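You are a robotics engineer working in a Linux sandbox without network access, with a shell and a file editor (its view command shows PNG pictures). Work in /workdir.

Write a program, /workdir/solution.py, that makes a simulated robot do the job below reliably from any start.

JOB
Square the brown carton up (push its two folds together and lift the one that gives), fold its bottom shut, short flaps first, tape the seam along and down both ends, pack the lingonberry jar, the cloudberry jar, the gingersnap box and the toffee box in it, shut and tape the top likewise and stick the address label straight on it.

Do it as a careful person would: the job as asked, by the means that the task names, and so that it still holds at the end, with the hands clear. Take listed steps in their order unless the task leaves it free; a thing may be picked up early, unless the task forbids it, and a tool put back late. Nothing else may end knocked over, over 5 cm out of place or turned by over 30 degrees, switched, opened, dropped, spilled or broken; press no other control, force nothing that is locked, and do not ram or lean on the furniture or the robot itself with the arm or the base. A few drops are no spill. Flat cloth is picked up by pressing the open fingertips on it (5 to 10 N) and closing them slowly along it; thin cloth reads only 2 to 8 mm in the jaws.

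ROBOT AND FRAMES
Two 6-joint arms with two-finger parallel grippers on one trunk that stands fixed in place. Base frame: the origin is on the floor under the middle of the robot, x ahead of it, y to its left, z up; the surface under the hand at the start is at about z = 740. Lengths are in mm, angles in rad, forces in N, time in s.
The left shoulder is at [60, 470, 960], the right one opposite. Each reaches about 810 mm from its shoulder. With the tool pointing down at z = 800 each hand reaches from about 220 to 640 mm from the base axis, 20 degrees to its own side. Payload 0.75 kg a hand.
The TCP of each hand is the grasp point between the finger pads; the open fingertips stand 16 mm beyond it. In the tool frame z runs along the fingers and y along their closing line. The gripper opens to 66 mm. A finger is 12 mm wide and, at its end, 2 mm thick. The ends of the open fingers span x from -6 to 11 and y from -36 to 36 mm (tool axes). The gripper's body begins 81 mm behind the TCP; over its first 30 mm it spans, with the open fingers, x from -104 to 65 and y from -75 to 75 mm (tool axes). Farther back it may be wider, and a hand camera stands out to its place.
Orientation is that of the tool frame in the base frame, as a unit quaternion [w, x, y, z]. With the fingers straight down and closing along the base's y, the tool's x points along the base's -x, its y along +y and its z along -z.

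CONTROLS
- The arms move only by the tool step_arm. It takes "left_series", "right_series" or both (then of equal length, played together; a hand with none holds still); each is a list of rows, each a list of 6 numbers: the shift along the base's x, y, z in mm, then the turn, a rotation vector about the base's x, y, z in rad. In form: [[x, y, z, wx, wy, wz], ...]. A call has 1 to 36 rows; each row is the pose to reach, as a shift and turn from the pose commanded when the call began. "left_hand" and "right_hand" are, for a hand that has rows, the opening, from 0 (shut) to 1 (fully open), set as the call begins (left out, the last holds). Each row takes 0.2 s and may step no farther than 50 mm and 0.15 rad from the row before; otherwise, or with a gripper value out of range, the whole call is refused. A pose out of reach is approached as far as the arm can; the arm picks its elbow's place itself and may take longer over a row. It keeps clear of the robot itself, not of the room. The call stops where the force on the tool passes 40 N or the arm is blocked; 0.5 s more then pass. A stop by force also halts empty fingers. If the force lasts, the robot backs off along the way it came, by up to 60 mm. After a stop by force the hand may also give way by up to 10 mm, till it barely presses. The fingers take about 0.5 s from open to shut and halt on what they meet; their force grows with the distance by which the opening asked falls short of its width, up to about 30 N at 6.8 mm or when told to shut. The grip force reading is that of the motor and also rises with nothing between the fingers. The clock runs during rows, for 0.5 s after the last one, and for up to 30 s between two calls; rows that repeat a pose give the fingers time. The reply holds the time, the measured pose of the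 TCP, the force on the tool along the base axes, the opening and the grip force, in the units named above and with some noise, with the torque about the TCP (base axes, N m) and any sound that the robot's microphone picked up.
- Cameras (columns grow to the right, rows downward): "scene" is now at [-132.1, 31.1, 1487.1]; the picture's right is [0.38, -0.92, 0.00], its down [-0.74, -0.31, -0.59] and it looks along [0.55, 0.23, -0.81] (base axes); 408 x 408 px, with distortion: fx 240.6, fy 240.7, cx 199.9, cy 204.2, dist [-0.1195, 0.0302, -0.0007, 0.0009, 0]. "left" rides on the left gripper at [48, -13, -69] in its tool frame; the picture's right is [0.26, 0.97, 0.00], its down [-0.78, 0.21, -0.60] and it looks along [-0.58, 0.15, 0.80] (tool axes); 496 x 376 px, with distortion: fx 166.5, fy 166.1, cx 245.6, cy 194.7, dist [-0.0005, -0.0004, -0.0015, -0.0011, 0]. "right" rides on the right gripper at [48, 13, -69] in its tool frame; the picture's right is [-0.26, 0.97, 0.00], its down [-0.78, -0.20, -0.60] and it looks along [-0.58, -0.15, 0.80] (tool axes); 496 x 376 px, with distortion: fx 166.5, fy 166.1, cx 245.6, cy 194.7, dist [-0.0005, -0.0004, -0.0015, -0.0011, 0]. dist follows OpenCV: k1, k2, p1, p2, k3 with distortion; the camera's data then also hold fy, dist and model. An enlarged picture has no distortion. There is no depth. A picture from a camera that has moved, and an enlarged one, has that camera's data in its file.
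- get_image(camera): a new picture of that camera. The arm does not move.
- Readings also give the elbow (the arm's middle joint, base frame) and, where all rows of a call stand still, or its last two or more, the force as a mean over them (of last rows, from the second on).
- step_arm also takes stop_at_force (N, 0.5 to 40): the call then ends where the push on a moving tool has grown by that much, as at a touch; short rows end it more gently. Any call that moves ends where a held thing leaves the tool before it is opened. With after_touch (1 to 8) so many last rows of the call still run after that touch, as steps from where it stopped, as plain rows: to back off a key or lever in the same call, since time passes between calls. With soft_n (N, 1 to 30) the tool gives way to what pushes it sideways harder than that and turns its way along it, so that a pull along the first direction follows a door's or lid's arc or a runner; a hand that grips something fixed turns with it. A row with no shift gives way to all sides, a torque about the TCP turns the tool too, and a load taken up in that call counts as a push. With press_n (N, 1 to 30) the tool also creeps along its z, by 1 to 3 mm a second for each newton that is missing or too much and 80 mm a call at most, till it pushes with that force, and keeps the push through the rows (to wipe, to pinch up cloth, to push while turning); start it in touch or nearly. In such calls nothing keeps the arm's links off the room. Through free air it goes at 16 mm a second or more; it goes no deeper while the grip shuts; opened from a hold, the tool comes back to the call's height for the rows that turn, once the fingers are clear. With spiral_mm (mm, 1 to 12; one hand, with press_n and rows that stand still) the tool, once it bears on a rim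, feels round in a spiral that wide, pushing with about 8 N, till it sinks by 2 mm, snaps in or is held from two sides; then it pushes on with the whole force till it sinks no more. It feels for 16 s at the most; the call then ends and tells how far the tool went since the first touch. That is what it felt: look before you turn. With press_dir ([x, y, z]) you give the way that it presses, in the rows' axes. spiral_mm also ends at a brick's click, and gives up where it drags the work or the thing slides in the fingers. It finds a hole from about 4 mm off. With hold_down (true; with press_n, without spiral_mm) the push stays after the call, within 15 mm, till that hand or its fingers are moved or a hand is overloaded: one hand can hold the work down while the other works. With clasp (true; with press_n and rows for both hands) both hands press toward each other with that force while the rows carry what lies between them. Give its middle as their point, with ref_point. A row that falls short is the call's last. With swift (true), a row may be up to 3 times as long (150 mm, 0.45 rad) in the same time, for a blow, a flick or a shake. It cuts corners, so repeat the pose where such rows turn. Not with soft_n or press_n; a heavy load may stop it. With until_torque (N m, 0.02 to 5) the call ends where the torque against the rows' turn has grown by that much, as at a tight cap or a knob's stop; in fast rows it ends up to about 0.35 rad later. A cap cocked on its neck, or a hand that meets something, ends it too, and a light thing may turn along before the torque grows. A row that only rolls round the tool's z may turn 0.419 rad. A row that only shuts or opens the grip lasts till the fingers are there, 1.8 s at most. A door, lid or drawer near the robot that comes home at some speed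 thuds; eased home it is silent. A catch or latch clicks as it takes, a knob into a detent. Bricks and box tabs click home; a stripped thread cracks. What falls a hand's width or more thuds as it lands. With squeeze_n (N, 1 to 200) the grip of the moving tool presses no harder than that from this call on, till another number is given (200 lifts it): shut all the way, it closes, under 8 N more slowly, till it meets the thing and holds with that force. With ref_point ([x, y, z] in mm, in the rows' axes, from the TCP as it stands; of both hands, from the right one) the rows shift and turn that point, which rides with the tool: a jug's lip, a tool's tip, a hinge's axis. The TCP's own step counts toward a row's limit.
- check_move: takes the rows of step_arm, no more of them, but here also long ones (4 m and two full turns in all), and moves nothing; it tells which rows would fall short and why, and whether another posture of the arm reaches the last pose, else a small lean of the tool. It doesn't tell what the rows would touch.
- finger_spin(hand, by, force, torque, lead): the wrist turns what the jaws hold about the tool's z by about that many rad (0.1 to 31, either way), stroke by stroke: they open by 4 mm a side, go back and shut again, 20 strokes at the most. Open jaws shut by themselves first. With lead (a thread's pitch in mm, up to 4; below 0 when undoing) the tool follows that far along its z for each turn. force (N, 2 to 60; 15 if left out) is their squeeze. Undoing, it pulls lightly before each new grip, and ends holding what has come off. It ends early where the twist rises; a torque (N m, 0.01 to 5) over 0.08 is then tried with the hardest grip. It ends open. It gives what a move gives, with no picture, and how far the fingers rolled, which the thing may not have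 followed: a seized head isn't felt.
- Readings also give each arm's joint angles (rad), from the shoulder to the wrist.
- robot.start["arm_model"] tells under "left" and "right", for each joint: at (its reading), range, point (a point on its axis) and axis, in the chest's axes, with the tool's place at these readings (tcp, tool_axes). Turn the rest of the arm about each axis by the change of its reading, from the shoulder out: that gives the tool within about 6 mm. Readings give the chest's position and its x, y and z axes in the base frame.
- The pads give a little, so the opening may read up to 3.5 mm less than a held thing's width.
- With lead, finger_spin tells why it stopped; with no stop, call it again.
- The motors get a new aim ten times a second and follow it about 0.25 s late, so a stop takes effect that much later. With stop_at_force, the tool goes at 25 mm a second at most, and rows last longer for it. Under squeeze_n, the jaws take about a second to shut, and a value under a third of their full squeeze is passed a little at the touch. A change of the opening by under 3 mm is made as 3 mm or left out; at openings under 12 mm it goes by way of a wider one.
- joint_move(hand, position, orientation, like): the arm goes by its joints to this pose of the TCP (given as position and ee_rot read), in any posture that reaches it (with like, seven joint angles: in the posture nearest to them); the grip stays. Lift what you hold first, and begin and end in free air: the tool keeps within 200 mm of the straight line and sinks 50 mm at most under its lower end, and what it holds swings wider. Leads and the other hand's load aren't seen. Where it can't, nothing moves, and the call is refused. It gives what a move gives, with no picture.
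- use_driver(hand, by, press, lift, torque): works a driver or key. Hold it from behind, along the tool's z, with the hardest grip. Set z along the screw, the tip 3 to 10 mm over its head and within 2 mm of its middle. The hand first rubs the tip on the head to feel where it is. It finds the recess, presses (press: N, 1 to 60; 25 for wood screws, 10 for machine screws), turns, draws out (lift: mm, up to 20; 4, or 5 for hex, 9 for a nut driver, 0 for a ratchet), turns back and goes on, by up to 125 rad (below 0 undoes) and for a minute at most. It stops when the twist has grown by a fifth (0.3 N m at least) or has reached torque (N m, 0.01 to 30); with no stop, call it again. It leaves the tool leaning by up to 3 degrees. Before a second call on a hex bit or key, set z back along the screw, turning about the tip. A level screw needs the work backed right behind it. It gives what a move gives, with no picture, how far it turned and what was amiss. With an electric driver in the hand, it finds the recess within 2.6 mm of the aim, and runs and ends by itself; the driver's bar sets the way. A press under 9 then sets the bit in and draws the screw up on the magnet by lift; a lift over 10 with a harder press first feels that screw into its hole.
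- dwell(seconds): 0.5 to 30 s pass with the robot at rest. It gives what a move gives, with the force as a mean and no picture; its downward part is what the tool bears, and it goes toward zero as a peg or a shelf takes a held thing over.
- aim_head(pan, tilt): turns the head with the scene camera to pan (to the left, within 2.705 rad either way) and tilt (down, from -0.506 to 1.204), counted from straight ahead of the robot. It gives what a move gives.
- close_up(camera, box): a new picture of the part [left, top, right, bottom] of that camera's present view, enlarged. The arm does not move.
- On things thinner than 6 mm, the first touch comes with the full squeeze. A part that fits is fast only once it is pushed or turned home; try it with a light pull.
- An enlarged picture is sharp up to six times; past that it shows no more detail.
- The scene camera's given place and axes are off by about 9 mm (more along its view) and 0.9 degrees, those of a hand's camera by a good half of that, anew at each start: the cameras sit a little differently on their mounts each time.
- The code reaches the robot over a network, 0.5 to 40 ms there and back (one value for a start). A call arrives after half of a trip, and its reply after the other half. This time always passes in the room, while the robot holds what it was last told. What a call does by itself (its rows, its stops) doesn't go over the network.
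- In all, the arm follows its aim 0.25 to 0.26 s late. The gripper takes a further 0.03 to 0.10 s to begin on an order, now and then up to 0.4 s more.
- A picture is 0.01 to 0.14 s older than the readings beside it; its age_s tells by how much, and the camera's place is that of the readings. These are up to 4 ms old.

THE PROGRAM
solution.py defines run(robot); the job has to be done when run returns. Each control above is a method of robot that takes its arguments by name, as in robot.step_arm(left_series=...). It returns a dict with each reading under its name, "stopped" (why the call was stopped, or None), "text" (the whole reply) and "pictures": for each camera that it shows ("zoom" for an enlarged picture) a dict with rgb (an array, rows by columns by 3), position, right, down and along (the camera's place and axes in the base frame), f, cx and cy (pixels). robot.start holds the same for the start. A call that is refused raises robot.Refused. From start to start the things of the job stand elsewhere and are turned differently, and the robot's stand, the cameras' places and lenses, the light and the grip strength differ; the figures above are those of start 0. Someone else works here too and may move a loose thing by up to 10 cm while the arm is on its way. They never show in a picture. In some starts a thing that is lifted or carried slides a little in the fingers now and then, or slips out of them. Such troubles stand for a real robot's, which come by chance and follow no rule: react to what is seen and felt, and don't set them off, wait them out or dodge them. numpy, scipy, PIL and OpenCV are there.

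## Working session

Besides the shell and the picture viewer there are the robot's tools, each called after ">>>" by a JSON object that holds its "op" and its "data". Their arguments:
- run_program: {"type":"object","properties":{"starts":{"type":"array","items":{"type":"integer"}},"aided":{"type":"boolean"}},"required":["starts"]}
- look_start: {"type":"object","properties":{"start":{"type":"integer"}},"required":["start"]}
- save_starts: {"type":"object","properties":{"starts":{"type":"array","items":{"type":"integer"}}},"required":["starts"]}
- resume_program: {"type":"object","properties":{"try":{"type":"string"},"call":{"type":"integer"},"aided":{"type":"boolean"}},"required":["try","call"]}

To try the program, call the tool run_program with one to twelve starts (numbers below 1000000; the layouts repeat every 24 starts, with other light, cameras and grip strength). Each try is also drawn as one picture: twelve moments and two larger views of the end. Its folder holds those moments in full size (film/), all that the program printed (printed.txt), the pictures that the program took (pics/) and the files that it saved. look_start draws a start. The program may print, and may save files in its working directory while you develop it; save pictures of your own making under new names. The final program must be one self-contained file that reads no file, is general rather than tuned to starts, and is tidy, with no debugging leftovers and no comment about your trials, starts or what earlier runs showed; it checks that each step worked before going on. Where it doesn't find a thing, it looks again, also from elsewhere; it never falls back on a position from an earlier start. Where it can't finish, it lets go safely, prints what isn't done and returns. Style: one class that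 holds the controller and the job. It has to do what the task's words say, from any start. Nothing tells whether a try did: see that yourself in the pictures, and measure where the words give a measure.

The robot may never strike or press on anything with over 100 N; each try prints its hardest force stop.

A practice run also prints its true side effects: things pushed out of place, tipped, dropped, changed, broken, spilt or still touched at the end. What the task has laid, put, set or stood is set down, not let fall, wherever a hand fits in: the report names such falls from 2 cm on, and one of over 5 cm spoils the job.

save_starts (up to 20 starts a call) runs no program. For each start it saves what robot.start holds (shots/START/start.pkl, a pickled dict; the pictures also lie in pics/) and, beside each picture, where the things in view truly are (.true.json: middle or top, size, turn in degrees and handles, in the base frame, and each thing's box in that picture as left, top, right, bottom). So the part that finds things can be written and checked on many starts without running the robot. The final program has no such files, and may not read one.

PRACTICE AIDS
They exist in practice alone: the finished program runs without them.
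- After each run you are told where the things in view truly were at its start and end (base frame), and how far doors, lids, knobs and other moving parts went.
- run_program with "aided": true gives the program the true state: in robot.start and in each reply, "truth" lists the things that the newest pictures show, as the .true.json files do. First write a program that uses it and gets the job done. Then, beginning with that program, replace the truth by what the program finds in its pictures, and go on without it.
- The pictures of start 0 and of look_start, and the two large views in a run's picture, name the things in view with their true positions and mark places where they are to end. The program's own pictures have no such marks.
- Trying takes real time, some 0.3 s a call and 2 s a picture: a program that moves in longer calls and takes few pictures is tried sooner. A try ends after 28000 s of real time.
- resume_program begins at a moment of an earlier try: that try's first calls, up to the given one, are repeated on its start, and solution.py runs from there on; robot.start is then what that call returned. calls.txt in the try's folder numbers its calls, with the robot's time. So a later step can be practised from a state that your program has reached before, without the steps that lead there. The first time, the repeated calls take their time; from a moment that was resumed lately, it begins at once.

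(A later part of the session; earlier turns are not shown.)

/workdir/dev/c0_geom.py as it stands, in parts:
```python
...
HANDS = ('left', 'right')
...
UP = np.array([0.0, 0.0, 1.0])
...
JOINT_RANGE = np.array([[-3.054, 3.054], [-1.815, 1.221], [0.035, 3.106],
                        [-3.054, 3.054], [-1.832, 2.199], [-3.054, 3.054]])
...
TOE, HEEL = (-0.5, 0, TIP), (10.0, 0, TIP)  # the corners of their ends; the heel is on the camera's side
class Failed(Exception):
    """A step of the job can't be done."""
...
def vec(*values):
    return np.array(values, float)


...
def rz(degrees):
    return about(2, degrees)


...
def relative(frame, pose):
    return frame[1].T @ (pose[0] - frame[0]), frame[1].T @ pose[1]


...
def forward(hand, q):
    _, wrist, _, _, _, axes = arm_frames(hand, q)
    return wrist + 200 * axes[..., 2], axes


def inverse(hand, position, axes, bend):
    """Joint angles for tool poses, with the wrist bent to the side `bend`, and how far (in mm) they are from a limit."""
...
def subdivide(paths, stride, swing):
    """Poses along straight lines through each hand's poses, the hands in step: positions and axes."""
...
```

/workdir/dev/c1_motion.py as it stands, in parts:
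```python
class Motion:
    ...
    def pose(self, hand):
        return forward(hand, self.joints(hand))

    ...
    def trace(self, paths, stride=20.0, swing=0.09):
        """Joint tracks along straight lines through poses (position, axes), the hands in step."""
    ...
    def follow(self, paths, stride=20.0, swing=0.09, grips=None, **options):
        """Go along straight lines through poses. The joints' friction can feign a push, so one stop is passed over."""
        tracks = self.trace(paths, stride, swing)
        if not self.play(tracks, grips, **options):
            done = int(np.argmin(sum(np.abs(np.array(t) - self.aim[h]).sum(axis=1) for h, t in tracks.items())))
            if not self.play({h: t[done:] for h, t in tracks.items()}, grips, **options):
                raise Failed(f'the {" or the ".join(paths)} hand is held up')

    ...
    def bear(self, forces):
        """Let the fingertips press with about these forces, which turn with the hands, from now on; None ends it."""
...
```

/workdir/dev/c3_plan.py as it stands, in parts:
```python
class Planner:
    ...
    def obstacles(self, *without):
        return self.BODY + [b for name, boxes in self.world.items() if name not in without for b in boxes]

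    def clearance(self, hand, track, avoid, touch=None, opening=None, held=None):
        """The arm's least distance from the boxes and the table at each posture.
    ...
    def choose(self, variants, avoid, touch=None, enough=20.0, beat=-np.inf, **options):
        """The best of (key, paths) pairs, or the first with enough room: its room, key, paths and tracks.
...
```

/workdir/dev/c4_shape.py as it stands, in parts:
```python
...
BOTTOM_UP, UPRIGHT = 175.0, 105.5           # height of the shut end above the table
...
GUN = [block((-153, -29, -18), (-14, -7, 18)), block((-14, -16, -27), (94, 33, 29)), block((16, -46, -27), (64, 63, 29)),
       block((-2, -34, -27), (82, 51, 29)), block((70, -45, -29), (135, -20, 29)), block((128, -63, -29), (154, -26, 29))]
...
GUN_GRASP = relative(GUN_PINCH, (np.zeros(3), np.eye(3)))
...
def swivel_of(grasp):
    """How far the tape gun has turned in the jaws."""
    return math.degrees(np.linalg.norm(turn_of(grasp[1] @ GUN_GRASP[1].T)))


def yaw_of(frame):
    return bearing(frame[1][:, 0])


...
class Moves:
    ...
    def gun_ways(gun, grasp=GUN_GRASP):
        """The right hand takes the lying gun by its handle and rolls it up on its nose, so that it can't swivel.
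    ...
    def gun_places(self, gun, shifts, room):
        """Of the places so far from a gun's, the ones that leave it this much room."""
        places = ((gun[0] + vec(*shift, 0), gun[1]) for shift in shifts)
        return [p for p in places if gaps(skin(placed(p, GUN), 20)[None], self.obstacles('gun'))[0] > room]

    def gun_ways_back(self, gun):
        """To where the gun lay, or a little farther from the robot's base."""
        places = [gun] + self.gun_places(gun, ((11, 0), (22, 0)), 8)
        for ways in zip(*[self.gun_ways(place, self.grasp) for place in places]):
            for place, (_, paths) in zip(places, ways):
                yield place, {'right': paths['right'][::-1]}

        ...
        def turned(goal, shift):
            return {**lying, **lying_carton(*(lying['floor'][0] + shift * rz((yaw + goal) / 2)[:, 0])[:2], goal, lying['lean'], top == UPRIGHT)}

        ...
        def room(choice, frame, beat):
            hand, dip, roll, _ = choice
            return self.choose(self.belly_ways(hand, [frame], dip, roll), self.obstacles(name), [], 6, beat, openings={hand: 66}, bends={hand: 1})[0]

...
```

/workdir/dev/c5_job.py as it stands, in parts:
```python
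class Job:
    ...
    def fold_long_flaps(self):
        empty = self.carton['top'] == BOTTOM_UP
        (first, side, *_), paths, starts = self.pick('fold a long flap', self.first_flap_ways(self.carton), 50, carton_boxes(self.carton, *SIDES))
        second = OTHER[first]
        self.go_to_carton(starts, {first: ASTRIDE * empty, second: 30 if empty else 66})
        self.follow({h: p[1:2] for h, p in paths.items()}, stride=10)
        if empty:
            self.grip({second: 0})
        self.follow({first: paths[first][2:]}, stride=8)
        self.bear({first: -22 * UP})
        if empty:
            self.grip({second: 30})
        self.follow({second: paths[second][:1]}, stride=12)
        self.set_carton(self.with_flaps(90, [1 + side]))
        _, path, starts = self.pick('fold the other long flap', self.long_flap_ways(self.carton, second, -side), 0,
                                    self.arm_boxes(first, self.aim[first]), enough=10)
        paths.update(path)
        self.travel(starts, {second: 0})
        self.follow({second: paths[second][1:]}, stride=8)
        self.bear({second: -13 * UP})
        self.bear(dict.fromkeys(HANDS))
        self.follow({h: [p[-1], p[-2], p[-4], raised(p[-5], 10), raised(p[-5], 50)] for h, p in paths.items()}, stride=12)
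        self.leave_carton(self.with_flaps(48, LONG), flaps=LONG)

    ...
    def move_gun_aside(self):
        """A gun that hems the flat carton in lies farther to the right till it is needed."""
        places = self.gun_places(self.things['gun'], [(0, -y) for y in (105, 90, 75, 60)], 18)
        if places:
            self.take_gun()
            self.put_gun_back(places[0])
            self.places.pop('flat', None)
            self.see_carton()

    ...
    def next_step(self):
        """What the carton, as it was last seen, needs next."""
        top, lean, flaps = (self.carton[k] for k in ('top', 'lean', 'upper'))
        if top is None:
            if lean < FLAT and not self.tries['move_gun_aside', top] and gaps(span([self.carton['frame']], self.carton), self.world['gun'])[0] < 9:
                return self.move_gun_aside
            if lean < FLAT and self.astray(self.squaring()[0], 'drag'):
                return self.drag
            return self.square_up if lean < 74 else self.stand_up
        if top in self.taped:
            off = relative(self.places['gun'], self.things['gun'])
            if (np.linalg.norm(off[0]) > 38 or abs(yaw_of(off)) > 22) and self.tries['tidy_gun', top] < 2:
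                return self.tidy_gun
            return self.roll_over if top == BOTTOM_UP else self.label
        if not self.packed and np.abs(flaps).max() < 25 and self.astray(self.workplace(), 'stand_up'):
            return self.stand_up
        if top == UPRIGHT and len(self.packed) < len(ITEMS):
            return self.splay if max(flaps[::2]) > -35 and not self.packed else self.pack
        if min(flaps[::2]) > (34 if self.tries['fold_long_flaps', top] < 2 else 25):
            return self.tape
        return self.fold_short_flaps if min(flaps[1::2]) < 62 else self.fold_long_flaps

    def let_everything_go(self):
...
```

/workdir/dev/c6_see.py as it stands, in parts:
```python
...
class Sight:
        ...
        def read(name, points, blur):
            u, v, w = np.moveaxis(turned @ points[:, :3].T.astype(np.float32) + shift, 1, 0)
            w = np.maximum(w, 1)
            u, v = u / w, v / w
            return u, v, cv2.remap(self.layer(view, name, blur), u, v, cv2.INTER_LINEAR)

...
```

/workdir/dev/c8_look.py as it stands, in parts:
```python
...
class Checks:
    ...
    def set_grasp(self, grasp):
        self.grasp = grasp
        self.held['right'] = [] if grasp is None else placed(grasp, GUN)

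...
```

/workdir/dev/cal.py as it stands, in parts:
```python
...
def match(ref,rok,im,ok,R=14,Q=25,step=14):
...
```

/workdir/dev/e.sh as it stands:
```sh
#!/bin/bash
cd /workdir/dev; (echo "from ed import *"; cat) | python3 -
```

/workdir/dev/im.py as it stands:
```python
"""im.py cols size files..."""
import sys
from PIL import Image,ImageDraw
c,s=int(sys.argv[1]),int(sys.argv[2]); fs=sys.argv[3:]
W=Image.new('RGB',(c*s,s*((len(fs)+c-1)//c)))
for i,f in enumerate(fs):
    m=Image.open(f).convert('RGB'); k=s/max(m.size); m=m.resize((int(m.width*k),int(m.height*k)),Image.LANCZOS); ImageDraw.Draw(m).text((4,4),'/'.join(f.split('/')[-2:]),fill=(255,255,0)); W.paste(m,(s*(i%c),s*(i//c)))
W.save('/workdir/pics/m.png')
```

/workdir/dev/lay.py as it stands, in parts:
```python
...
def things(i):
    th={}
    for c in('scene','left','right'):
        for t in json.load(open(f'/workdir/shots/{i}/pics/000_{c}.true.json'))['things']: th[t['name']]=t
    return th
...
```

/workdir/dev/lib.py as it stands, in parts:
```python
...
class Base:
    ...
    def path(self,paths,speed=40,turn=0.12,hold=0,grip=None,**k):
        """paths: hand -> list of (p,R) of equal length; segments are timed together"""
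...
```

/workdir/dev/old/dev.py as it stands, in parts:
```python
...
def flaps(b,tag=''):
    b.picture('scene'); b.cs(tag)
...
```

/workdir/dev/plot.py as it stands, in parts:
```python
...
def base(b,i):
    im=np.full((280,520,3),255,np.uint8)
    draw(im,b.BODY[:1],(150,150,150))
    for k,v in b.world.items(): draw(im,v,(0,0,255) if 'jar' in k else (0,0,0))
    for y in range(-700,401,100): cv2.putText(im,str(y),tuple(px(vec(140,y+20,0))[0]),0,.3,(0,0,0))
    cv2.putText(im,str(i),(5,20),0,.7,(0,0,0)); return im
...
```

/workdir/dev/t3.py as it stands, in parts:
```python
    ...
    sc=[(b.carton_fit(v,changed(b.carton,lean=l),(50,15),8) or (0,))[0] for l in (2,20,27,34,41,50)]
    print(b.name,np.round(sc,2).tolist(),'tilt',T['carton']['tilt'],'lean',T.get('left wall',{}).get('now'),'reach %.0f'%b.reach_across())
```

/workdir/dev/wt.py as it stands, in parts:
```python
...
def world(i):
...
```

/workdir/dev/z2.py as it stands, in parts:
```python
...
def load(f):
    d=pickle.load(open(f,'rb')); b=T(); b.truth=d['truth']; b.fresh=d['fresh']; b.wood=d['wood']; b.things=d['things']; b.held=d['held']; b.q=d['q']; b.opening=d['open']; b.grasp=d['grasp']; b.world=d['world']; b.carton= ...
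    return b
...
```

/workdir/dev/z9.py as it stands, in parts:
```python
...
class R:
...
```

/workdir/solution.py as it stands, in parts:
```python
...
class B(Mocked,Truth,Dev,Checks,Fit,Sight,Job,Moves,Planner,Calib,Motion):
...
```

```bash
cd /workdir/dev && head -30 z9.py; grep -n 'mishap\|def dump\|def keep\|pickle' dev.py | cut -c1-220; python3 im.py 3 420 ../runs/129_start205/s136_carton.png ../runs/129_start205/s138_confirm.png ../runs/129_start205/s148_mishap.png; sed -n '137,153p' ../runs/129_start205/calls.txt | cut -c1-260
```

```text
"""offline calibration replay: z9.py RUNGLOB"""
import sys,glob,json,pickle,runpy,os,io,contextlib,time
import numpy as np, cv2
g=runpy.run_path('/workdir/solution.py'); globals().update({k:v for k,v in g.items() if not k.startswith('__')})
def pic(f):
    d=json.load(open(f[:-4]+'.json')); d={k:(np.array(v,float) if isinstance(v,list) and k!='dist' else v) for k,v in d.items()}; d['rgb']=cv2.imread(f)[...,::-1].copy(); return d
class R:
    Refused=KeyError
    start=pickle.load(open('/workdir/shots/0/start.pkl','rb'))
def replay(D):
    T=pickle.load(open(D+'/trace.pkl','rb')); T=[[t for t in T if t['n']<=int(l.split()[0])][-1] for l in open(D+'/calls.txt') if 'get_image' in l]
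    F=sorted(f for f in glob.glob(D+'/pics/*.png') if not os.path.basename(f).startswith('000'))
    b=B(R()); b.truth={}; b.note=lambda *a:None; b.overview=pic(F[0]); pictures=[pic(f) for f in F[1:5]]
    b.survey(pictures); H=[]; T=T[1:]
    for f in F[5:]:
        if 'zoom' in f:
            if H: break
            continue
        h=f.split('_')[-1][:-4]; H.append((h,pic(f),T.pop(0)[h]['read']))
    return b,pictures,H
if __name__=='__main__':
  for D in sorted(sum([glob.glob('/workdir/runs/'+a) for a in sys.argv[1:]],[])):
    b,pictures,H=replay(D); s=b
    grid,usable=s.ground(s.overview['position']); rgb=s.mosaic(pictures[1:],grid); ground=grid,usable,s.grain(rgb)[0]; ties=[]; out={h:'' for h in HANDS}
    m=(s.grain(rgb)[1]>0); sat=(rgb[150:430,400:900,0]>=253).mean()
    for k,(hand,p,q) in enumerate(H):
        guess=s.corrected(hand,p,q); below=np.r_[guess['position'][:2],TABLE]
        guess['position']+=on_level(s.overview,project(s.corrected('scene',s.overview),below),TABLE)[0]-below
        found=s.register(ground,guess,20 if any(t[0]==hand for t in ties) else 40)
        out[hand]+=' %2d'%(len(found[0]) if found is not None else 0)
1:import pickle, time, json, os
35:    def dump(self,name):
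36:        pickle.dump({k:v for k,v in self.__dict__.items() if k not in('robot','reading','heard','ties','log','last','choose') and not callable(v)},open(name+'.pkl','wb'))
72:        pickle.dump(dict(tag=tag,view=view,**more,things=dict(s.things),held=dict(s.held),wood=s.wood,truth={k:dict(v) for k,v in s.truth.items()},fresh=set(s.fresh),prior=s.carton,q={h:s.joints(h) for h in HANDS},ope
138:        if not s.mock(): s.record('mishap',s.look(s.carton['frame'][0],600))
139:        s.mishaps=getattr(s,'mishaps',0)+1
140:        if s.mishaps>MISHAPS: raise KeyError('mishaps')
167:        pickle.dump(TRACE,open('trace.pkl','wb'))
137 266.8 s step_arm
138 266.9 s close_up
139 269.3 s step_arm
140 270.7 s step_arm
141 274.2 s step_arm
142 275.7 s step_arm
143 277.1 s step_arm
144 279.2 s step_arm
145 280.6 s step_arm
146 285.1 s step_arm
147 287.2 s step_arm
148 287.2 s close_up
149 288.4 s step_arm
150 289.7 s step_arm
151 291.2 s step_arm
152 292.8 s step_arm
153 294.0 s step_arm
```

View /workdir/pics/m.png

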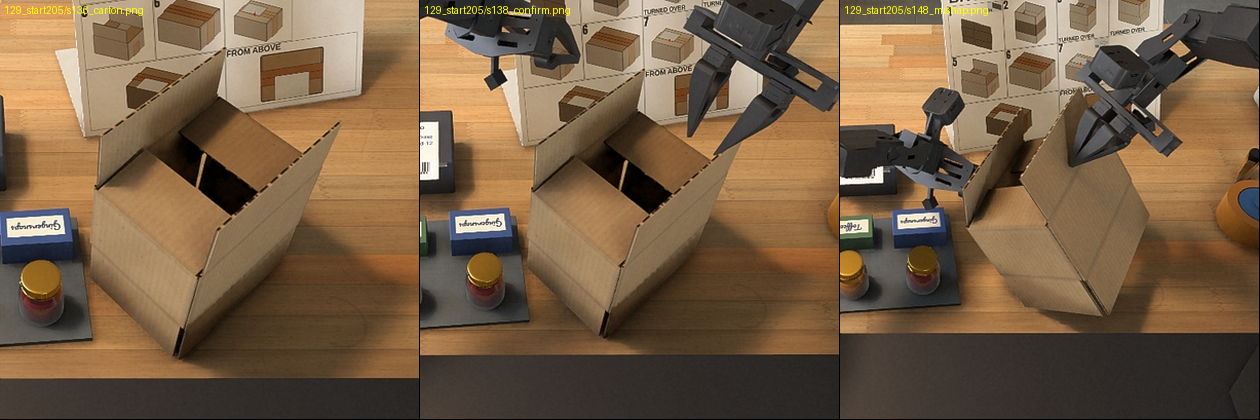

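```bash
cd /workdir/dev && cat z16.py; python3 z16.py 129_start205 137 147 | cut -c1-230; ls ../runs/129_start205/film; sed -n '28,70p' dev.py | cut -c1-260
```

```text
"""gun transit: z16.py RUNGLOB : per call with the gun in hand after the last snap"""
import pickle,sys,glob
from c0_geom import *
np.set_printoptions(precision=2,suppress=True,linewidth=170)
T=pickle.load(open(glob.glob('/workdir/runs/'+sys.argv[1])[-1]+'/trace.pkl','rb'))
for t in T:
    if int(sys.argv[2])<=t['n']<=int(sys.argv[3]):
        r=t['right']; p,R=forward('right',r['q']); print(t['n'],t['name'],'%.1f'%t['t'],p.round(),'z',R[:,2],'x',R[:,0],np.degrees(r['q']).round(),'w',r['w'],r['F'].round(),t['heard'][7:30],t['stop'] and 'STOP')
137 step_arm 266.8 [ 306. -222. 1049.] z [-0.33  0.42 -0.85] x [ 0.6  -0.6  -0.53] [  28.   -1.   99.   32.   89. -108.] w 30.0 [-8. -6. -3.]  None
139 step_arm 269.3 [ 304. -222.  964.] z [-0.32  0.42 -0.85] x [ 0.6  -0.6  -0.53] [  28.    3.  111.   33.   75. -117.] w 30.0 [ 1. -0.  6.]  None
140 step_arm 270.7 [ 304. -222.  964.] z [-0.32  0.42 -0.85] x [ 0.6  -0.6  -0.53] [  28.    3.  111.   33.   75. -117.] w 2.4 [-0. -3.  7.]  None
141 step_arm 274.2 [ 303. -224.  964.] z [-0.33  0.41 -0.85] x [ 0.59 -0.61 -0.53] [  28.    3.  111.   33.   75. -117.] w 2.4 [-8. -6.  5.]  None
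142 step_arm 275.7 [ 303. -225.  964.] z [-0.34  0.41 -0.85] x [ 0.59 -0.61 -0.53] [  28.    3.  111.   33.   75. -117.] w 2.4 [-6. -6.  7.]  None
143 step_arm 277.1 [ 302. -225.  962.] z [-0.34  0.41 -0.85] x [ 0.59 -0.61 -0.53] [  28.    3.  111.   32.   75. -117.] w 31.7 [-4. -8.  7.]  None
144 step_arm 279.2 [ 305. -222. 1049.] z [-0.33  0.41 -0.85] x [ 0.6  -0.6  -0.53] [  28.   -1.   99.   31.   88. -109.] w 30.4 [ 1.  1. -7.]  None
145 step_arm 280.6 [ 294. -251. 1046.] z [-0.31  0.56 -0.77] x [ 0.4  -0.65 -0.64] [  20.   -7.  110.   39.   86. -107.] w 0.0 [12.  4.  3.]  None
146 step_arm 285.1 [ 337. -219.  985.] z [-0.3   0.55 -0.78] x [ 0.4  -0.67 -0.63] [  23.    5.  107.   40.   76. -111.] w 0.0 [10.  0.  6.]  STOP
147 step_arm 287.2 [ 343. -199.  986.] z [-0.29  0.6  -0.74] x [ 0.41 -0.63 -0.67] [  24.    7.  106.   44.   75. -112.] w 0.0 [ 0. -3.  3.]  STOP
00_0s.png
01_17s.png
02_38s.png
03_55s.png
04_102s.png
05_121s.png
06_145s.png
07_180s.png
08_211s.png
09_235s.png
10_276s.png
11_319s.png
        t=time.time(); w=super().free_way(hand,goal,*a)
        if getattr(self,'verbose',0) or time.time()-t>3: print('   way',hand,'%.1fs'%(time.time()-t),*[np.degrees(q).round().astype(int) for q in [self.aim[hand]]+w])
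        return w
    def show(self,*hs,tag=''):
        for h in hs:
            p,R=self.pose(h)
            print(self.n,tag,h[0],'p',p,'lag',self.lag(h),'rot',np.degrees(turn_of(self.aimed(h)[1]@R.T)),'F',np.round(self.reading[h+'_ft_force']),'w',self.width(h),self.reading[h+'_gripper_force'])
    def dump(self,name):
        pickle.dump({k:v for k,v in self.__dict__.items() if k not in('robot','reading','heard','ties','log','last','choose') and not callable(v)},open(name+'.pkl','wb'))
LEAF={0:(175,116,318,117),1:(241,96,385,83),2:(185,92,325,71),3:(218,71,362,50),4:(215,94,357,80),5:(216,85,357,86),6:(218,64,358,80),7:(234,104,378,84),8:(233,55,372,90),9:(215,87,357,89),10:(210,107,348,81),11:(184,105,322,122),12:(172,100,307,128),13:(255,1
class Truth:
    """perception stand-ins"""
    def note(s,name,score,frame):
        k={'label':'address label','gun':'blue tape gun','board':'preserve board'}.get(name,name); t=s.truth.get(k)
        if 'jar' in k and t: t=min([s.truth[j] for j in ITEMS[2:]],key=lambda t:np.linalg.norm(frame[0]-t['centre']))
        if s.joint_error['left'].any() and score<0.55 and name!='board': print('  ',name[:8],'%.2f'%score,*([(frame[0]-t['centre'])[:2],'' if 'jar' in k else round(wrap(yaw_of(frame)-t['yaw'],180),1)] if t else [frame[0][:2]]),end='\n' if name==ITEMS[3] else '
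    def set_gauge(s):
        P=[(s.things[n][0][:2],vec(*s.truth[k]['centre'][:2])) for n,k in (('carton','carton'),('label','address label'),('gun','blue tape gun'),('toffee box',)*2,('gingersnap box',)*2) if n in s.things and k in s.truth]
        A,Bq=map(np.array,zip(*P)); f=lambda x:(Bq@rz(x[0])[:2,:2].T+x[1:]-A).ravel()
        x=least_squares(f,np.zeros(3),loss='cauchy').x; s.gauge=(x[0],vec(*x[1:],0))
    def mock(s): return type(s.robot).__name__=='Mock'
    def true_world(s,i):
        T=s.truth; fr=lambda t:(vec(*t['centre']),rz(t['yaw']))
        s.set_thing('board',fr(T['preserve board'])); s.things['label']=fr(T['address label'])
        s.things.update({k:fr(T[k]) for k in ITEMS})
        for k in ITEMS: s.world[k]=item_boxes(k,s.things[k])
        if 'address label' in T: s.world['label']=placed(fr(T['address label']),[block((-60,-35,-75),(60,85,0)),block((-38,-57,-2),(38,0,0))])
        s.things['gun']=fr(T['blue tape gun']); s.world['gun']=placed(s.things['gun'],GUN)
        u=LEAF[i]; p,q=vec(900-3*u[1],700-3*u[0],TABLE),vec(900-3*u[3],700-3*u[2],TABLE)
        s.world['leaflet']=placed(((p+q)/2,rz(bearing(q-p))@rx(-15)),[block((-215,0,0),(215,20,280))])
    def true_carton(s):
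        T=s.truth; c=T['carton']; yaw=c['yaw']; x,y,z=c['centre']
        t=[T[k]['now'] for k in('right wall','left wall') if k in s.fresh] or [T.get('left wall',{'now':88})['now']]; t=t[0]
        now=lambda k,e:T.get('%s %s flap'%(k,e),{'now':0})['now']
        if c['tilt']<45: return lying_carton(x,y,yaw,t)
        if c['tilt']>135:
            o=vec(x,y,0)+rz(yaw)@vec(70*cos(t),0,0); k=lying_carton(*(o-rz(yaw)@vec(70*cos(t),0,0))[:2],yaw,t,True); k['upper']=vec(*[now(a,'top') for a in('back','right','front','left')]); return k
        up=1 if z>830 else -1; o=vec(x,y,0)+rz(yaw)@vec(70*cos(t),up*71.75,0)
        if up>0: return standing_carton(o[0],o[1],yaw,BOTTOM_UP,[now(a,'bottom') for a in('front','right','back','left')],t)
        return standing_carton(o[0],o[1],yaw,UPRIGHT,[now(a,'top') for a in('back','right','front','left')],180-t)
    def record(s,tag,view,**more):
        if s.mock(): return
        view={k:v for k,v in view.items() if k not in('colours','edges','layers')}
```

```bash
cd /workdir/dev && cat > z22.py <<'EOF'
"""both hands in the carton's floor frame: z22.py RUN statefile from to"""
import sys,glob,pickle
exec(open('z9.py').read().split("def replay")[0])
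np.set_printoptions(precision=0,suppress=True,linewidth=200)
D=glob.glob('/workdir/runs/'+sys.argv[1])[-1]
S=pickle.load(open(D+'/'+sys.argv[2],'rb')); fl=S['carton']['floor']; print(S['carton']['upper'],S['carton']['lean'])
for t in pickle.load(open(D+'/trace.pkl','rb')):
    if int(sys.argv[3])<=t['n']<=int(sys.argv[4]):
        o=''
        for h in HANDS:
            r=t[h]; p,R=relative(fl,forward(h,r['q'])); o+=' | %s tip %s w %.0f F %s'%(h[0],p+R@TOE,r['w'],r['F']@fl[1])
        print(t['n'],o,t['heard'][7:30],t['stop'] and 'STOP')
EOF
python3 z22.py 129_start205 at136.pkl 137 147; echo; ls ../runs/129_start233/at*; python3 - <<'EOF'
import cv2
im=cv2.imread('/workdir/runs/129_start205/film/10_276s.png'); print(im.shape)
h,w=im.shape[:2]; cv2.imwrite('/workdir/pics/m.png',cv2.resize(im[int(h*.3):int(h*.72),int(w*.35):int(w*.85)],None,fx=4,fy=4,interpolation=cv2.INTER_CUBIC))
EOF
```

```text
[-2. 98. -2. 79.] 86.99546786971135
137  | l tip [  1. 127. 293.] w 58 F [-13.   1.  -1.] | r tip [-13. -71. 296.] w 30 F [ -1. -10.  -3.]  None
139  | l tip [ -0. 125. 220.] w 58 F [3. 2. 5.] | r tip [-13. -73. 211.] w 30 F [1. 0. 6.]  None
140  | l tip [ -0. 126. 220.] w 58 F [1. 1. 4.] | r tip [-13. -73. 210.] w 2 F [ 2. -2.  7.]  None
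141  | l tip [ 10.  75. 209.] w 58 F [-0.  7. 20.] | r tip [-13. -76. 210.] w 2 F [-1. -9.  5.]  None
142  | l tip [ 10.  81. 195.] w 58 F [-0.  9. 30.] | r tip [-13. -76. 210.] w 2 F [ 0. -9.  7.]  None
143  | l tip [  3.  82. 157.] w 58 F [ 4. 10. 20.] | r tip [-13. -77. 208.] w 32 F [ 3. -8.  7.]  None
144  | l tip [-15.  60. 106.] w 58 F [-2.  1.  3.] | r tip [-13. -73. 295.] w 30 F [-0.  1. -7.]  None
145  | l tip [-15.  60. 106.] w 58 F [-1.  1.  2.] | r tip [ -0. -99. 294.] w 0 F [ 5. 11.  3.]  None
146  | l tip [-14. 103.  87.] w 58 F [-8.  4.  1.] | r tip [  6. -44. 233.] w 0 F [7. 8. 6.]  STOP
147  | l tip [-13. 127.  80.] w 58 F [-5.  4. -0.] | r tip [ -5. -26. 234.] w 0 F [ 3. -2.  3.]  STOP

../runs/129_start233/at042.pkl
../runs/129_start233/at055.pkl
../runs/129_start233/at096.pkl
../runs/129_start233/at105.pkl
../runs/129_start233/at121.pkl
../runs/129_start233/at131.pkl
../runs/129_start233/at146.pkl
../runs/129_start233/at227.pkl
../runs/129_start233/at256.pkl
../runs/129_start233/at268.pkl
../runs/129_start233/at279.pkl
../runs/129_start233/at287.pkl
../runs/129_start233/at305.pkl
../runs/129_start233/at323.pkl
../runs/129_start233/at343.pkl
../runs/129_start233/at359.pkl
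../runs/129_start233/at379.pkl
../runs/129_start233/at397.pkl
../runs/129_start233/at417.pkl
../runs/129_start233/at434.pkl
../runs/129_start233/at455.pkl
../runs/129_start233/at465.pkl
../runs/129_start233/at479.pkl
../runs/129_start233/at567.pkl
(400, 640, 3)
```

View /workdir/pics/m.png

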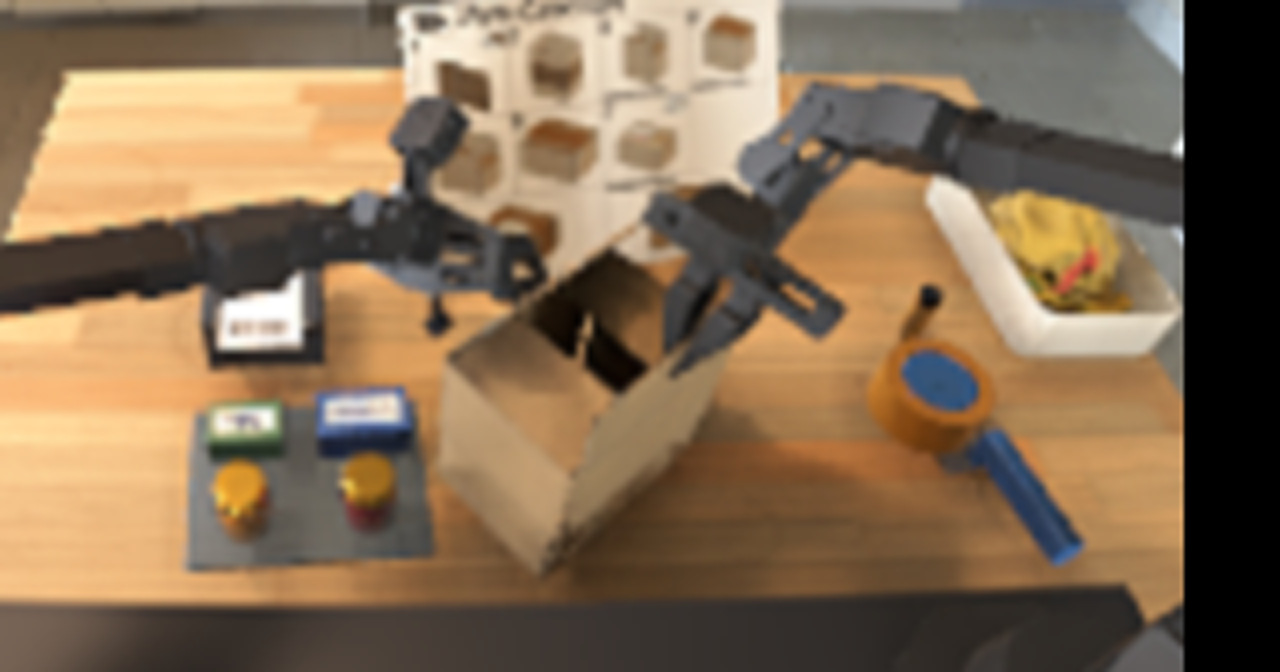

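```bash
cd /workdir/dev && cat > z23.py <<'EOF'
import sys,glob,pickle,re
exec(open('z9.py').read().split("def replay")[0])
np.set_printoptions(precision=0,suppress=True,linewidth=200)
rows=[]
for D in sorted(glob.glob('/workdir/runs/1[12]?_start*')):
    if int(D.split('/')[-1][:3])<114 or not os.path.exists(D+'/log.txt') or not os.path.exists(D+'/trace.pkl'): continue
    L=open(D+'/log.txt').read().split('\n'); T=pickle.load(open(D+'/trace.pkl','rb'))
    for i,l in enumerate(L):
        m=re.match(r'== (\d+) fold_long_flaps',l)
        if not m or not os.path.exists(D+'/at%03d.pkl'%int(m[1])): continue
        n=int(m[1]); S=pickle.load(open(D+'/at%03d.pkl'%n,'rb')); c=S['carton']
        if c['top']!=BOTTOM_UP: continue
        ts=[t for t in T if n<t['n']<n+14 and 'left' in t]
        k=next((j for j,t in enumerate(ts) if min(t[h]['w'] for h in HANDS)<6 and max(t[h]['w'] for h in HANDS)>50),None)
        if k is None: continue
        t=ts[k+1]; h=max(HANDS,key=lambda h:t[h]['w']); o=''
        for t in ts[k+1:k+3]:
            p,R=relative(c['floor'],forward(h,t[h]['q'])); o+=' tip %s F %s'%(p+R@TOE,t[h]['F']@c['floor'][1])
        rows.append((min(c['upper'][1::2]),D.split('/')[-1],L[i-1].split('lean')[-1],h[0],o))
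for r in sorted(rows)[:14]+sorted(rows)[14::6]: print('%.0f'%r[0],*r[1:])
print(len(rows))
EOF
python3 z23.py
```

```text
79 129_start205  87 [-1. 97. -1. 78.] l  tip [ 10.  75. 209.] F [-0.  7. 20.] tip [ 10.  81. 195.] F [-0.  9. 30.]
84 114_start146  88 [-1. 94. -1. 84.] l  tip [  6.  61. 185.] F [ 7.  1. 10.] tip [  2.  57. 165.] F [14.  2. 25.]
84 126_start221  88 [-1. 94. -2. 85.] l  tip [  7.  63. 185.] F [ 8.  2. 13.] tip [  2.  57. 164.] F [ 5.  1. 23.]
85 118_start178  88 [-2. 94. -2. 84.] l  tip [  8.  66. 185.] F [ 8.  3. 12.] tip [  3.  60. 162.] F [-3.  2. 19.]
86 126_start202  88 [-2. 95. -2. 85.] l  tip [  6.  68. 185.] F [ 6.  5. 12.] tip [  2.  65. 163.] F [10.  5. 20.]
87 118_start175  88 [-1. 86. -1. 94.] l  tip [  7.  70. 186.] F [ 5.  3. 12.] tip [  4.  66. 172.] F [ 6.  2. 25.]
87 124_start197  87 [-2. 96. -2. 86.] l  tip [  7.  62. 183.] F [ 7.  2. 12.] tip [  3.  59. 164.] F [ 3.  0. 20.]
87 116_start157  87 [-1. 93. -1. 85.] l  tip [  7.  67. 187.] F [ 4.  2. 11.] tip [  3.  64. 167.] F [10.  2. 25.]
88 118_start187  87 [-1. 94. -1. 88.] l  tip [  3.  67. 182.] F [4. 3. 9.] tip [  0.  64. 166.] F [ 1.  3. 24.]
88 123_start190  88 [-2. 94. -2. 87.] l  tip [  8.  65. 179.] F [ 4.  4. 12.] tip [  5.  62. 165.] F [ 0.  3. 22.]
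88 118_start170  88 [-2. 92. -2. 88.] l  tip [  8.  58. 184.] F [ 9. -1. 10.] tip [  3.  57. 168.] F [-2. -0. 22.]
88 117_start162  87 [90. 95. 90. 91.] l  tip [  4.  57. 170.] F [1. 1. 6.] tip [  4.  56. 168.] F [ 8. -1. 25.]
88 126_start211  88 [-2. 95. -2. 87.] l  tip [  5.  58. 183.] F [ 8. -0. 11.] tip [  2.  56. 167.] F [ 5.  1. 26.]
88 117_start166  88 [-1. 94. -2. 86.] l  tip [  7.  60. 182.] F [ 6.  1. 10.] tip [  3.  58. 164.] F [-1. -0. 22.]
88 117_start162  87 [90. 95. 90. 91.] l  tip [  2.  55. 170.] F [2. 2. 6.] tip [  1.  54. 168.] F [-2.  1. 22.]
89 117_start162  87 [90. 95. 90. 91.] l  tip [  3.  57. 170.] F [2. 1. 6.] tip [  2.  57. 168.] F [ 0.  1. 25.]
90 126_start216  87 [-2. 92. -2. 89.] l  tip [  5.  57. 181.] F [ 5.  0. 10.] tip [  2.  56. 166.] F [-3.  1. 21.]
91 116_start159  88 [-1. 91. -1. 91.] l  tip [  6.  62. 180.] F [ 7.  1. 10.] tip [  4.  61. 168.] F [13.  1. 25.]
92 123_start194  87 [-1. 94. -1. 91.] l  tip [  7.  64. 183.] F [ 9.  3. 10.] tip [  2.  61. 166.] F [ 2.  1. 21.]
93 117_start165  88 [-2. 91. -2. 92.] l  tip [  4.  70. 184.] F [ 3.  5. 11.] tip [  2.  67. 170.] F [ 1.  4. 23.]
95 114_start145  87 [-2. 95. -2. 94.] l  tip [  8.  63. 184.] F [ 6.  2. 12.] tip [  3.  60. 165.] F [11.  1. 24.]
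95 129_start208  87 [-1. 95. -1. 95.] l  tip [  9.  64. 182.] F [ 5.  2. 10.] tip [  3.  59. 163.] F [ 6.  1. 24.]
97 129_start207  87 [-2. 97. -2. 96.] l  tip [  5.  59. 182.] F [ 7. -0. 10.] tip [  2.  58. 166.] F [ 9. -1. 25.]
99 123_start182  87 [-1. 98. -1. 98.] l  tip [ -2.  60. 178.] F [4. 1. 9.] tip [ -3.  60. 169.] F [12.  1. 27.]
100 116_start156  87 [-1. 99. -2. 99.] l  tip [ -1.  62. 180.] F [ 5.  2. 11.] tip [ -3.  61. 169.] F [ 8.  2. 24.]
76
```

```bash
cd /workdir/dev && ./e.sh <<'EOF'
sub('c5_job.py',"""        self.follow({first: paths[first][2:]}, stride=8)
        self.bear({first: -22 * UP})
""","""        self.follow({first: paths[first][2:]}, stride=8)
        if empty and self.pose(first)[0][2] > paths[first][-1][0][2] + 26:
            raise Failed('the long flap does not go down')
        self.bear({first: -22 * UP})
""")
sub('c5_job.py',"""        return self.fold_short_flaps if min(flaps[1::2]) < 62 else self.fold_long_flaps
""","""        level = 83 if top == BOTTOM_UP and self.tries['fold_short_flaps', top] < 3 else 62      # a steeper one jams the long flap
        return self.fold_short_flaps if min(flaps[1::2]) < level else self.fold_long_flaps
""")
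EOF
grep -n "grasp2" dev.py | cut -c1-400
cat > z24.py <<'EOF'
import sys,glob,pickle,re
exec(open('z9.py').read().split("def replay")[0])
np.set_printoptions(precision=1,suppress=True,linewidth=200)
D='/workdir/runs/129_start232/'
b=B(R()); b.__dict__.update(pickle.load(open(D+'at143.pkl','rb')))
d=pickle.load(open(D+'d211_mishap.pkl','rb')); print(d.keys())
h=d['held']['right'][0]; grasp=(h[0]-h[1]@GUN[0][0],h[1]); print(grasp[0],GUN_GRASP[0],swivel_of(grasp))
b.places['gun']=b.things['gun']; b.world.pop('gun'); b.set_grasp(grasp)
print(b.things['gun'][0],yaw_of(b.things['gun']))
for G in (GUN_GRASP,grasp):
  b.grasp=G
  for k,(place,paths) in enumerate(b.gun_ways_back(b.places['gun'])):
    if k>8: break
    P=subdivide(paths,30,0.17)['right']; tr,room=inverse('right',*P,1)
    print(k,place[0],'reach %.0f'%room.min(),{n:round(b.clearance('right',tr,v,[],45,[]).min()) for n,v in {**b.world,'body':b.BODY}.items() if b.clearance('right',tr,v,[],45,[]).min()<15})
print(b.world['tub'])
EOF
python3 z24.py
```

```text
103:        t=s.true_grasp(); s.record('grasp2',view,true=t); rl=lambda g:g[0]+g[1]@ROLLER
dict_keys(['tag', 'view', 'things', 'held', 'wood', 'truth', 'fresh', 'prior', 'q', 'open', 'grasp', 'world'])
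[ 39.9 -18.    9.5] [ 38. -18.  -4.] 6.86800000000001
[ 365.9 -679.9  769. ] 7.127
0 [ 365.9 -679.9  769. ] reach 10 {}
1 [ 376.9 -679.9  769. ] reach 9 {}
2 [ 387.9 -679.9  769. ] reach 7 {}
3 [ 365.9 -679.9  769. ] reach 10 {}
4 [ 376.9 -679.9  769. ] reach 9 {}
5 [ 387.9 -679.9  769. ] reach 7 {}
6 [ 365.9 -679.9  769. ] reach 10 {}
7 [ 376.9 -679.9  769. ] reach 9 {}
8 [ 387.9 -679.9  769. ] reach 7 {}
0 [ 365.9 -679.9  769. ] reach -9 {}
1 [ 376.9 -679.9  769. ] reach -11 {}
2 [ 387.9 -679.9  769. ] reach -13 {}
3 [ 365.9 -679.9  769. ] reach -9 {}
4 [ 376.9 -679.9  769. ] reach -11 {}
5 [ 387.9 -679.9  769. ] reach -13 {}
6 [ 365.9 -679.9  769. ] reach -9 {}
7 [ 376.9 -679.9  769. ] reach -11 {}
8 [ 387.9 -679.9  769. ] reach -13 {}
[(array([ 630.1, -874.8,  782.5]), array([[ 1.,  0.,  0.],
       [-0.,  1.,  0.],
       [ 0.,  0.,  1.]]), array([135. ,  85. ,  42.5]))]
```

```bash
cd /workdir/dev && grep -n -A22 '^def inverse' c0_geom.py; cat >> z24.py <<'EOF'
b.grasp=grasp
place,paths=next(b.gun_ways_back(b.places['gun']))
for p in paths['right']:
    q,room=inverse('right',*p,1); print(p[0],np.degrees(q),room)
print(np.degrees(JOINT_RANGE).T)
for sh in ((0,0),(-12,0),(0,20),(0,-20),(-12,20)):
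  for yaw in (-12,0,12):
    g=b.places['gun']; pl=(g[0]+vec(*sh,0),g[1]@rz(yaw))
    print(sh,yaw,round(b.choose(((k,{'right':p['right'][::-1]}) for k,p in b.gun_ways(pl,grasp)),b.obstacles('carton'),[],openings={'right':45},bends={'right':1},held={'right':[]},enough=30)[0]),end='; ')
EOF
python3 z24.py | tail -14
```

```text
147:def inverse(hand, position, axes, bend):
148-    """Joint angles for tool poses, with the wrist bent to the side `bend`, and how far (in mm) they are from a limit."""
149-    w = position - 200 * axes[..., 2] - shoulder_of(hand)
150-    upper, crank, length = math.hypot(60, 300), math.atan2(60, 300), np.linalg.norm(w, axis=-1)
151-    span = np.clip(length, 50, upper + 299.9)
152-    yaw = np.arctan2(w[..., 1], w[..., 0])
153-    q2 = (np.arctan2(np.hypot(w[..., 0], w[..., 1]), w[..., 2]) - crank
154-          - np.arccos((upper**2 + span**2 - 9e4) / (2 * upper * span)))
155-    q3 = math.pi + crank - np.arccos((upper**2 + 9e4 - span**2) / (600 * upper))
156-    m = np.swapaxes(rz(np.degrees(yaw)) @ ry(np.degrees(q2 + q3) - 90), -1, -2) @ axes @ FLANGE.T
157-    q = np.stack([SIDE[hand] * yaw, q2, q3, SIDE[hand] * np.arctan2(bend * m[..., 1, 0], -bend * m[..., 2, 0]),
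158-                  bend * np.arccos(np.clip(m[..., 0, 0], -1, 1)),
159-                  SIDE[hand] * np.arctan2(bend * m[..., 0, 1], bend * m[..., 0, 2])], axis=-1)
160-    free = np.minimum(q - JOINT_RANGE[:, 0], JOINT_RANGE[:, 1] - q).min(axis=-1)
161-    reach = upper + 286 - length
162-    return q, np.minimum(np.minimum(reach, 0.4 * reach), 150 * np.minimum(free - 0.06, np.abs(q[..., 4]) - 0.1))
163-
164-
165-def subdivide(paths, stride, swing):
166-    """Poses along straight lines through each hand's poses, the hands in step: positions and axes."""
167-    length = max(len(p) for p in paths.values())
168-    lines = {}
169-    for hand, path in paths.items():
8 [ 387.9 -679.9  769. ] reach -13 {}
[(array([ 630.1, -874.8,  782.5]), array([[ 1.,  0.,  0.],
       [-0.,  1.,  0.],
       [ 0.,  0.,  1.]]), array([135. ,  85. ,  42.5]))]
[ 330.2 -704.8  928.7] [-52.5  43.   72.4  26.1 126.  118.8] -8.922383862658215
[ 330.4 -706.1  801. ] [-51.8  52.8  75.9  20.3 106.4 112.8] 31.914461824224873
[ 330.5 -707.2  802.4] [-50.3  45.2  83.7  16.5  94.9 114.4] 41.1858705989569
[ 330.5 -707.4  801. ] [-48.2  38.2  91.9  12.7  82.6 117.2] 51.87659970001055
[ 330.4 -706.5  796.9] [-45.4  32.  100.3   8.1  69.7 121.9] 63.812815508778364
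[ 329.9 -702.6  783.2] [-38.   24.1 115.2  -6.8  45.7 139.8] 83.05197278072743
[ 329.9 -702.6  853.2] [-38.   14.9 112.7  -5.8  57.4 138.2] 83.21544176072653
[[-175. -104.    2. -175. -105. -175.]
 [ 175.   70.  178.  175.  126.  175.]]
(0, 0) -12 10; (0, 0) 0 -9; (0, 0) 12 -26; (-12, 0) -12 11; (-12, 0) 0 -7; (-12, 0) 12 -23; (0, 20) -12 17; (0, 20) 0 -1; (0, 20) 12 -18; (0, -20) -12 3; (0, -20) 0 -17; (0, -20) 12 -35; (-12, 20) -12 18; (-12, 20) 0 0; (-12, 20) 12 -15; 
```

```bash
cd /workdir/dev && ./e.sh <<'EOF'
sub('c4_shape.py','''        """Of the places so far from a gun's, the ones that leave it this much room."""
        places = ((gun[0] + vec(*shift, 0), gun[1]) for shift in shifts)
''','''        """Of the places that are shifted and turned (x, y, yaw) from a gun's, the ones that leave it this much room."""
        places = ((gun[0] + vec(x, y, 0), gun[1] @ rz(yaw)) for x, y, yaw in shifts)
''')
sub('c4_shape.py','''        """To where the gun lay, or a little farther from the robot's base."""
        places = [gun] + self.gun_places(gun, ((11, 0), (22, 0)), 8)
''','''        """To where the gun lay, or a little farther from the robot's base, or a little turned."""
        places = [gun] + self.gun_places(gun, ((11, 0, 0), (22, 0, 0), (0, 0, -10), (0, 0, 10)), 8)
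''')
sub('c5_job.py',"[(0, -y) for y in (105, 90, 75, 60)]","[(0, -y, 0) for y in (105, 90, 75, 60)]")
EOF
grep -n -A26 '^def marks_of(' c6_see.py; grep -n -A50 'def align' c6_see.py c7_fit.py | cut -d- -f3- | head -70; grep -n -A12 'def set_thing' c*.py | cut -d- -f3-; grep -n -A8 '^def tool\|^def carrier\|^def between\|^def reaching\|^def moved' c0_geom.py c6_see.py | cut -d- -f3-
```

```text
55:def marks_of(name):
56-    """How a thing looks from above, in its own frame: its edges, and spots by their hue."""
57-    if 'jar' in name:
58-        return circle(0, 0, 33, 21.7), {'gold': np.r_[circle(0, 0, 33, 16, 8), circle(0, 0, 33, 6, 3)]}
59-    if 'box' in name:
60-        x, y, z = SIZES[name] / 2
61-        return (np.r_[rectangle(-x, -y, x, y, z, 9), rectangle(-0.84 * x, -0.72 * y, 0.84 * x, 0.72 * y, z, 16)],
62-                {'blue' if 'ginger' in name else 'green': rectangle(-0.92 * x, -0.86 * y, 0.92 * x, 0.86 * y, z, 14)})
63-    if name == 'board':
64-        return rectangle(-110, -85, 110, 85, 4, 16), {'dark': rectangle(-103, -78, 103, 78, 4, 30)}
65-    if name == 'label':
66-        return (np.r_[rectangle(-38, -57, 38, 57, 0), polyline((-60, -30, 0), (-60, 85, 0), (60, 85, 0), (60, -30, 0), step=18)],
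67-                {'white': rectangle(-34, -53, 34, 53, 0, 30), 'dark': polyline((-50, -25, 0), (-50, 72, 0), (50, 72, 0), (50, -25, 0), step=25)})
68-    if name == 'gun':
69-        return (np.r_[circle(40, 8.5, 25, 54), circle(40, 8.5, 26, 35), polyline((-150, -29, 15), (-20, -29, 15)), polyline((-150, -7, 15), (-20, -7, 15))],
70-                {'tape': circle(40, 8.5, 25, 45, 10), 'blue': np.r_[circle(40, 8.5, 26, 24, 6), polyline((-150, -18, 18), (-20, -18, 18), step=15)]})
71-    if name == 'leaflet':
72-        back = rx(75)
73-        return (moved((np.zeros(3), back), polyline((-210, 120, 0), (-210, 0, 0), (210, 0, 0), (210, 120, 0), step=20)),
74-                {'white': moved((np.zeros(3), back), polyline((-190, 110, 0), (-190, 22, 0), (190, 22, 0), (190, 110, 0), step=30))})
75-    if name == 'tub':
76-        return rectangle(-130, -80, 130, 80, 66, 20), {'white': polyline((120, 80, 40), (-130, 80, 40), (-130, -70, 40), step=25)}
77-    slots = [polyline((x, s * 55, 12), (x, s * 120, 12), step=9) for x in (37.5, 42.5) for s in (1, -1)]
78-    return (np.concatenate([polyline((40, 119, 12), (-98, 119, 7), (-98, -119, 7), (40, -119, 12), (238, -119, 12), (238, 119, 12), (40, 119, 12), step=16), *slots]),
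79-            {'card': np.r_[rectangle(-85, -105, 225, 105, 10, 60), rectangle(-30, -25, 170, 25, 10, 70)]})
80-
81-
c6_see.py:151:    def align(self, sights, frame, reach, swing):
        """Shift a frame in its plane by up to `reach` and turn it by up to `swing` degrees, till the marks of each
        (view, marks) fit best: the score and the frame."""
        radius = max(np.linalg.norm(marks[0][:, :2], axis=1).max() for _, marks in sights)
        step = min(np.clip(radius / 9, 6, 16), max(np.max(reach) / 8, 3))
        steps = vec(step, step, math.degrees(step / radius) * (swing > 0))
        limits = np.r_[np.broadcast_to(reach, 2), swing]
        moves = np.stack(np.meshgrid(*[np.linspace(-m, m, 1 + 2 * math.ceil(m / max(s, 1e-6))) for m, s in zip(limits, steps)]), -1).reshape(-1, 3)
        around = np.array(list(itertools.product((-1, 0, 1), repeat=3)))
        for keep in (150, 60, 25, 10, 4, 2, 1):
            scores = np.concatenate([np.mean([self.likeness(view, marks, frame[0] + part[:, :2] @ frame[1][:, :2].T, frame[1] @ rz(part[:, 2]), steps[0])
                                              for view, marks in sights], axis=0) for part in np.array_split(moves, 1 + len(moves) // 4000)])
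            best = np.argsort(-scores)[:keep]
            score, move = scores[best[0]], moves[best[0]]
            steps = steps / 2
            moves = np.unique((moves[best, None] + around * steps).reshape(-1, 3).round(3), axis=0)
        return float(score), within(frame, (vec(*move[:2], 0), rz(move[2])))

    def map_grid(self):
        v, u = np.mgrid[:self.MAP_SIZE[0], :self.MAP_SIZE[1]]
        return self.MAP_ORIGIN - self.MAP_STEP * np.dstack([v, u, 0 * u])

    @staticmethod
    def mosaic(views, grid):
        rgb = np.zeros(grid.shape, np.uint8)
        for view in views:
            part = resample(view, grid)
            seen = cv2.erode(part.max(axis=2), np.ones((5, 5), np.uint8)) > 0
            rgb[seen] = part[seen]
        return rgb

    def chart(self, views):
        """Pictures that were taken from one place, put together as the view of a camera that looks straight down."""
        eye = views[0]['position']
        row, column, height = (self.MAP_ORIGIN - eye) / self.MAP_STEP
        return {'rgb': self.mosaic(views, self.map_grid()), 'position': eye, 'right': vec(0, -1, 0), 'down': vec(-1, 0, 0),
                'along': -UP, 'f': -height, 'cx': column, 'cy': row}

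    def wood_colour(self, pictures):
        """Where it glares, the wood is as much redder than green as it is elsewhere."""
        pixels = np.concatenate([rgb[self.grain(rgb)[1] > 0] for rgb in pictures])
        red, green, blue = np.log(pixels + np.float32(10)).T
        glaring = pixels[:, 0] >= GLARE
        red[glaring] = np.maximum(red, green + np.median((red - green)[~glaring]))[glaring]
        return np.median([red, green, blue], axis=1)

    def zoom(self, point, width):
        """An enlarged picture from the head, of so many mm round a point."""
        view = self.corrected('scene', self.overview)
        half = min(200, width / 2 * view['f'] / np.linalg.norm(point - view['position']))
        u, v = np.clip(project(view, point)[0], half + 1, view['rgb'].shape[0] - 1 - half)
c6_see.py:224:    def set_thing(self, name, frame):
        self.things[name] = frame
        if name == 'carton':
            self.set_carton(lying_carton(*frame[0][:2], yaw_of(frame), 2.0))
        else:
            self.world[name] = item_boxes(name, frame) if name in ITEMS else placed(frame, BULK[name])

    def survey(self, pictures):
        """Find everything on the table."""
        view = self.chart([self.corrected('scene', p) for p in pictures])
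        self.wood.setdefault('scene', self.wood_colour([view['rgb'][150:430, 320:900]]))
        view = self.prepared(view)
        self.find_table_edge(view)
c0_geom.py:90:def tool(heading, dip=90.0, roll=0.0):
    """Tool axes for fingers that point along a heading, `dip` degrees below level.
    At roll 0 the jaws close sideways and the hand's camera is underneath."""
    return rz(heading) @ ry(dip - 90) @ DOWN @ rz(roll)


c0_geom.py:96:def reaching(point, axes, spot):
    """The tool pose that puts its `spot` (tool axes) at a point."""
    return point - axes @ np.asarray(spot, float), axes


def raised(pose, by):
    return pose[0] + by * UP, pose[1]



c0_geom.py:118:def carrier(thing, grasp):
    """The tool pose that brings a held thing, which lies at `grasp` in the tool's frame, to a pose."""
    axes = thing[1] @ grasp[1].T
    return thing[0] - axes @ grasp[0], axes


c0_geom.py:124:def between(a, b, part):
    return a[0] + part * (b[0] - a[0]), turn(part * turn_of(b[1] @ a[1].T)) @ a[1]


def shoulder_of(hand):
    return vec(60, -470 * SIDE[hand], 960)


def arm_frames(hand, q):

c6_see.py:40:def moved(frame, edges):
    return np.hstack([frame[0] + edges[:, :3] @ frame[1].T, edges[:, 3:] @ frame[1].T])


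def hidden(eye, points, boxes):
    """Which points lie behind boxes, seen from the eye."""
    behind = np.zeros(len(points), bool)
    for middle, axes, half in boxes:
        start, way = (eye - middle) @ axes, (points - eye) @ axes + 1e-9
```

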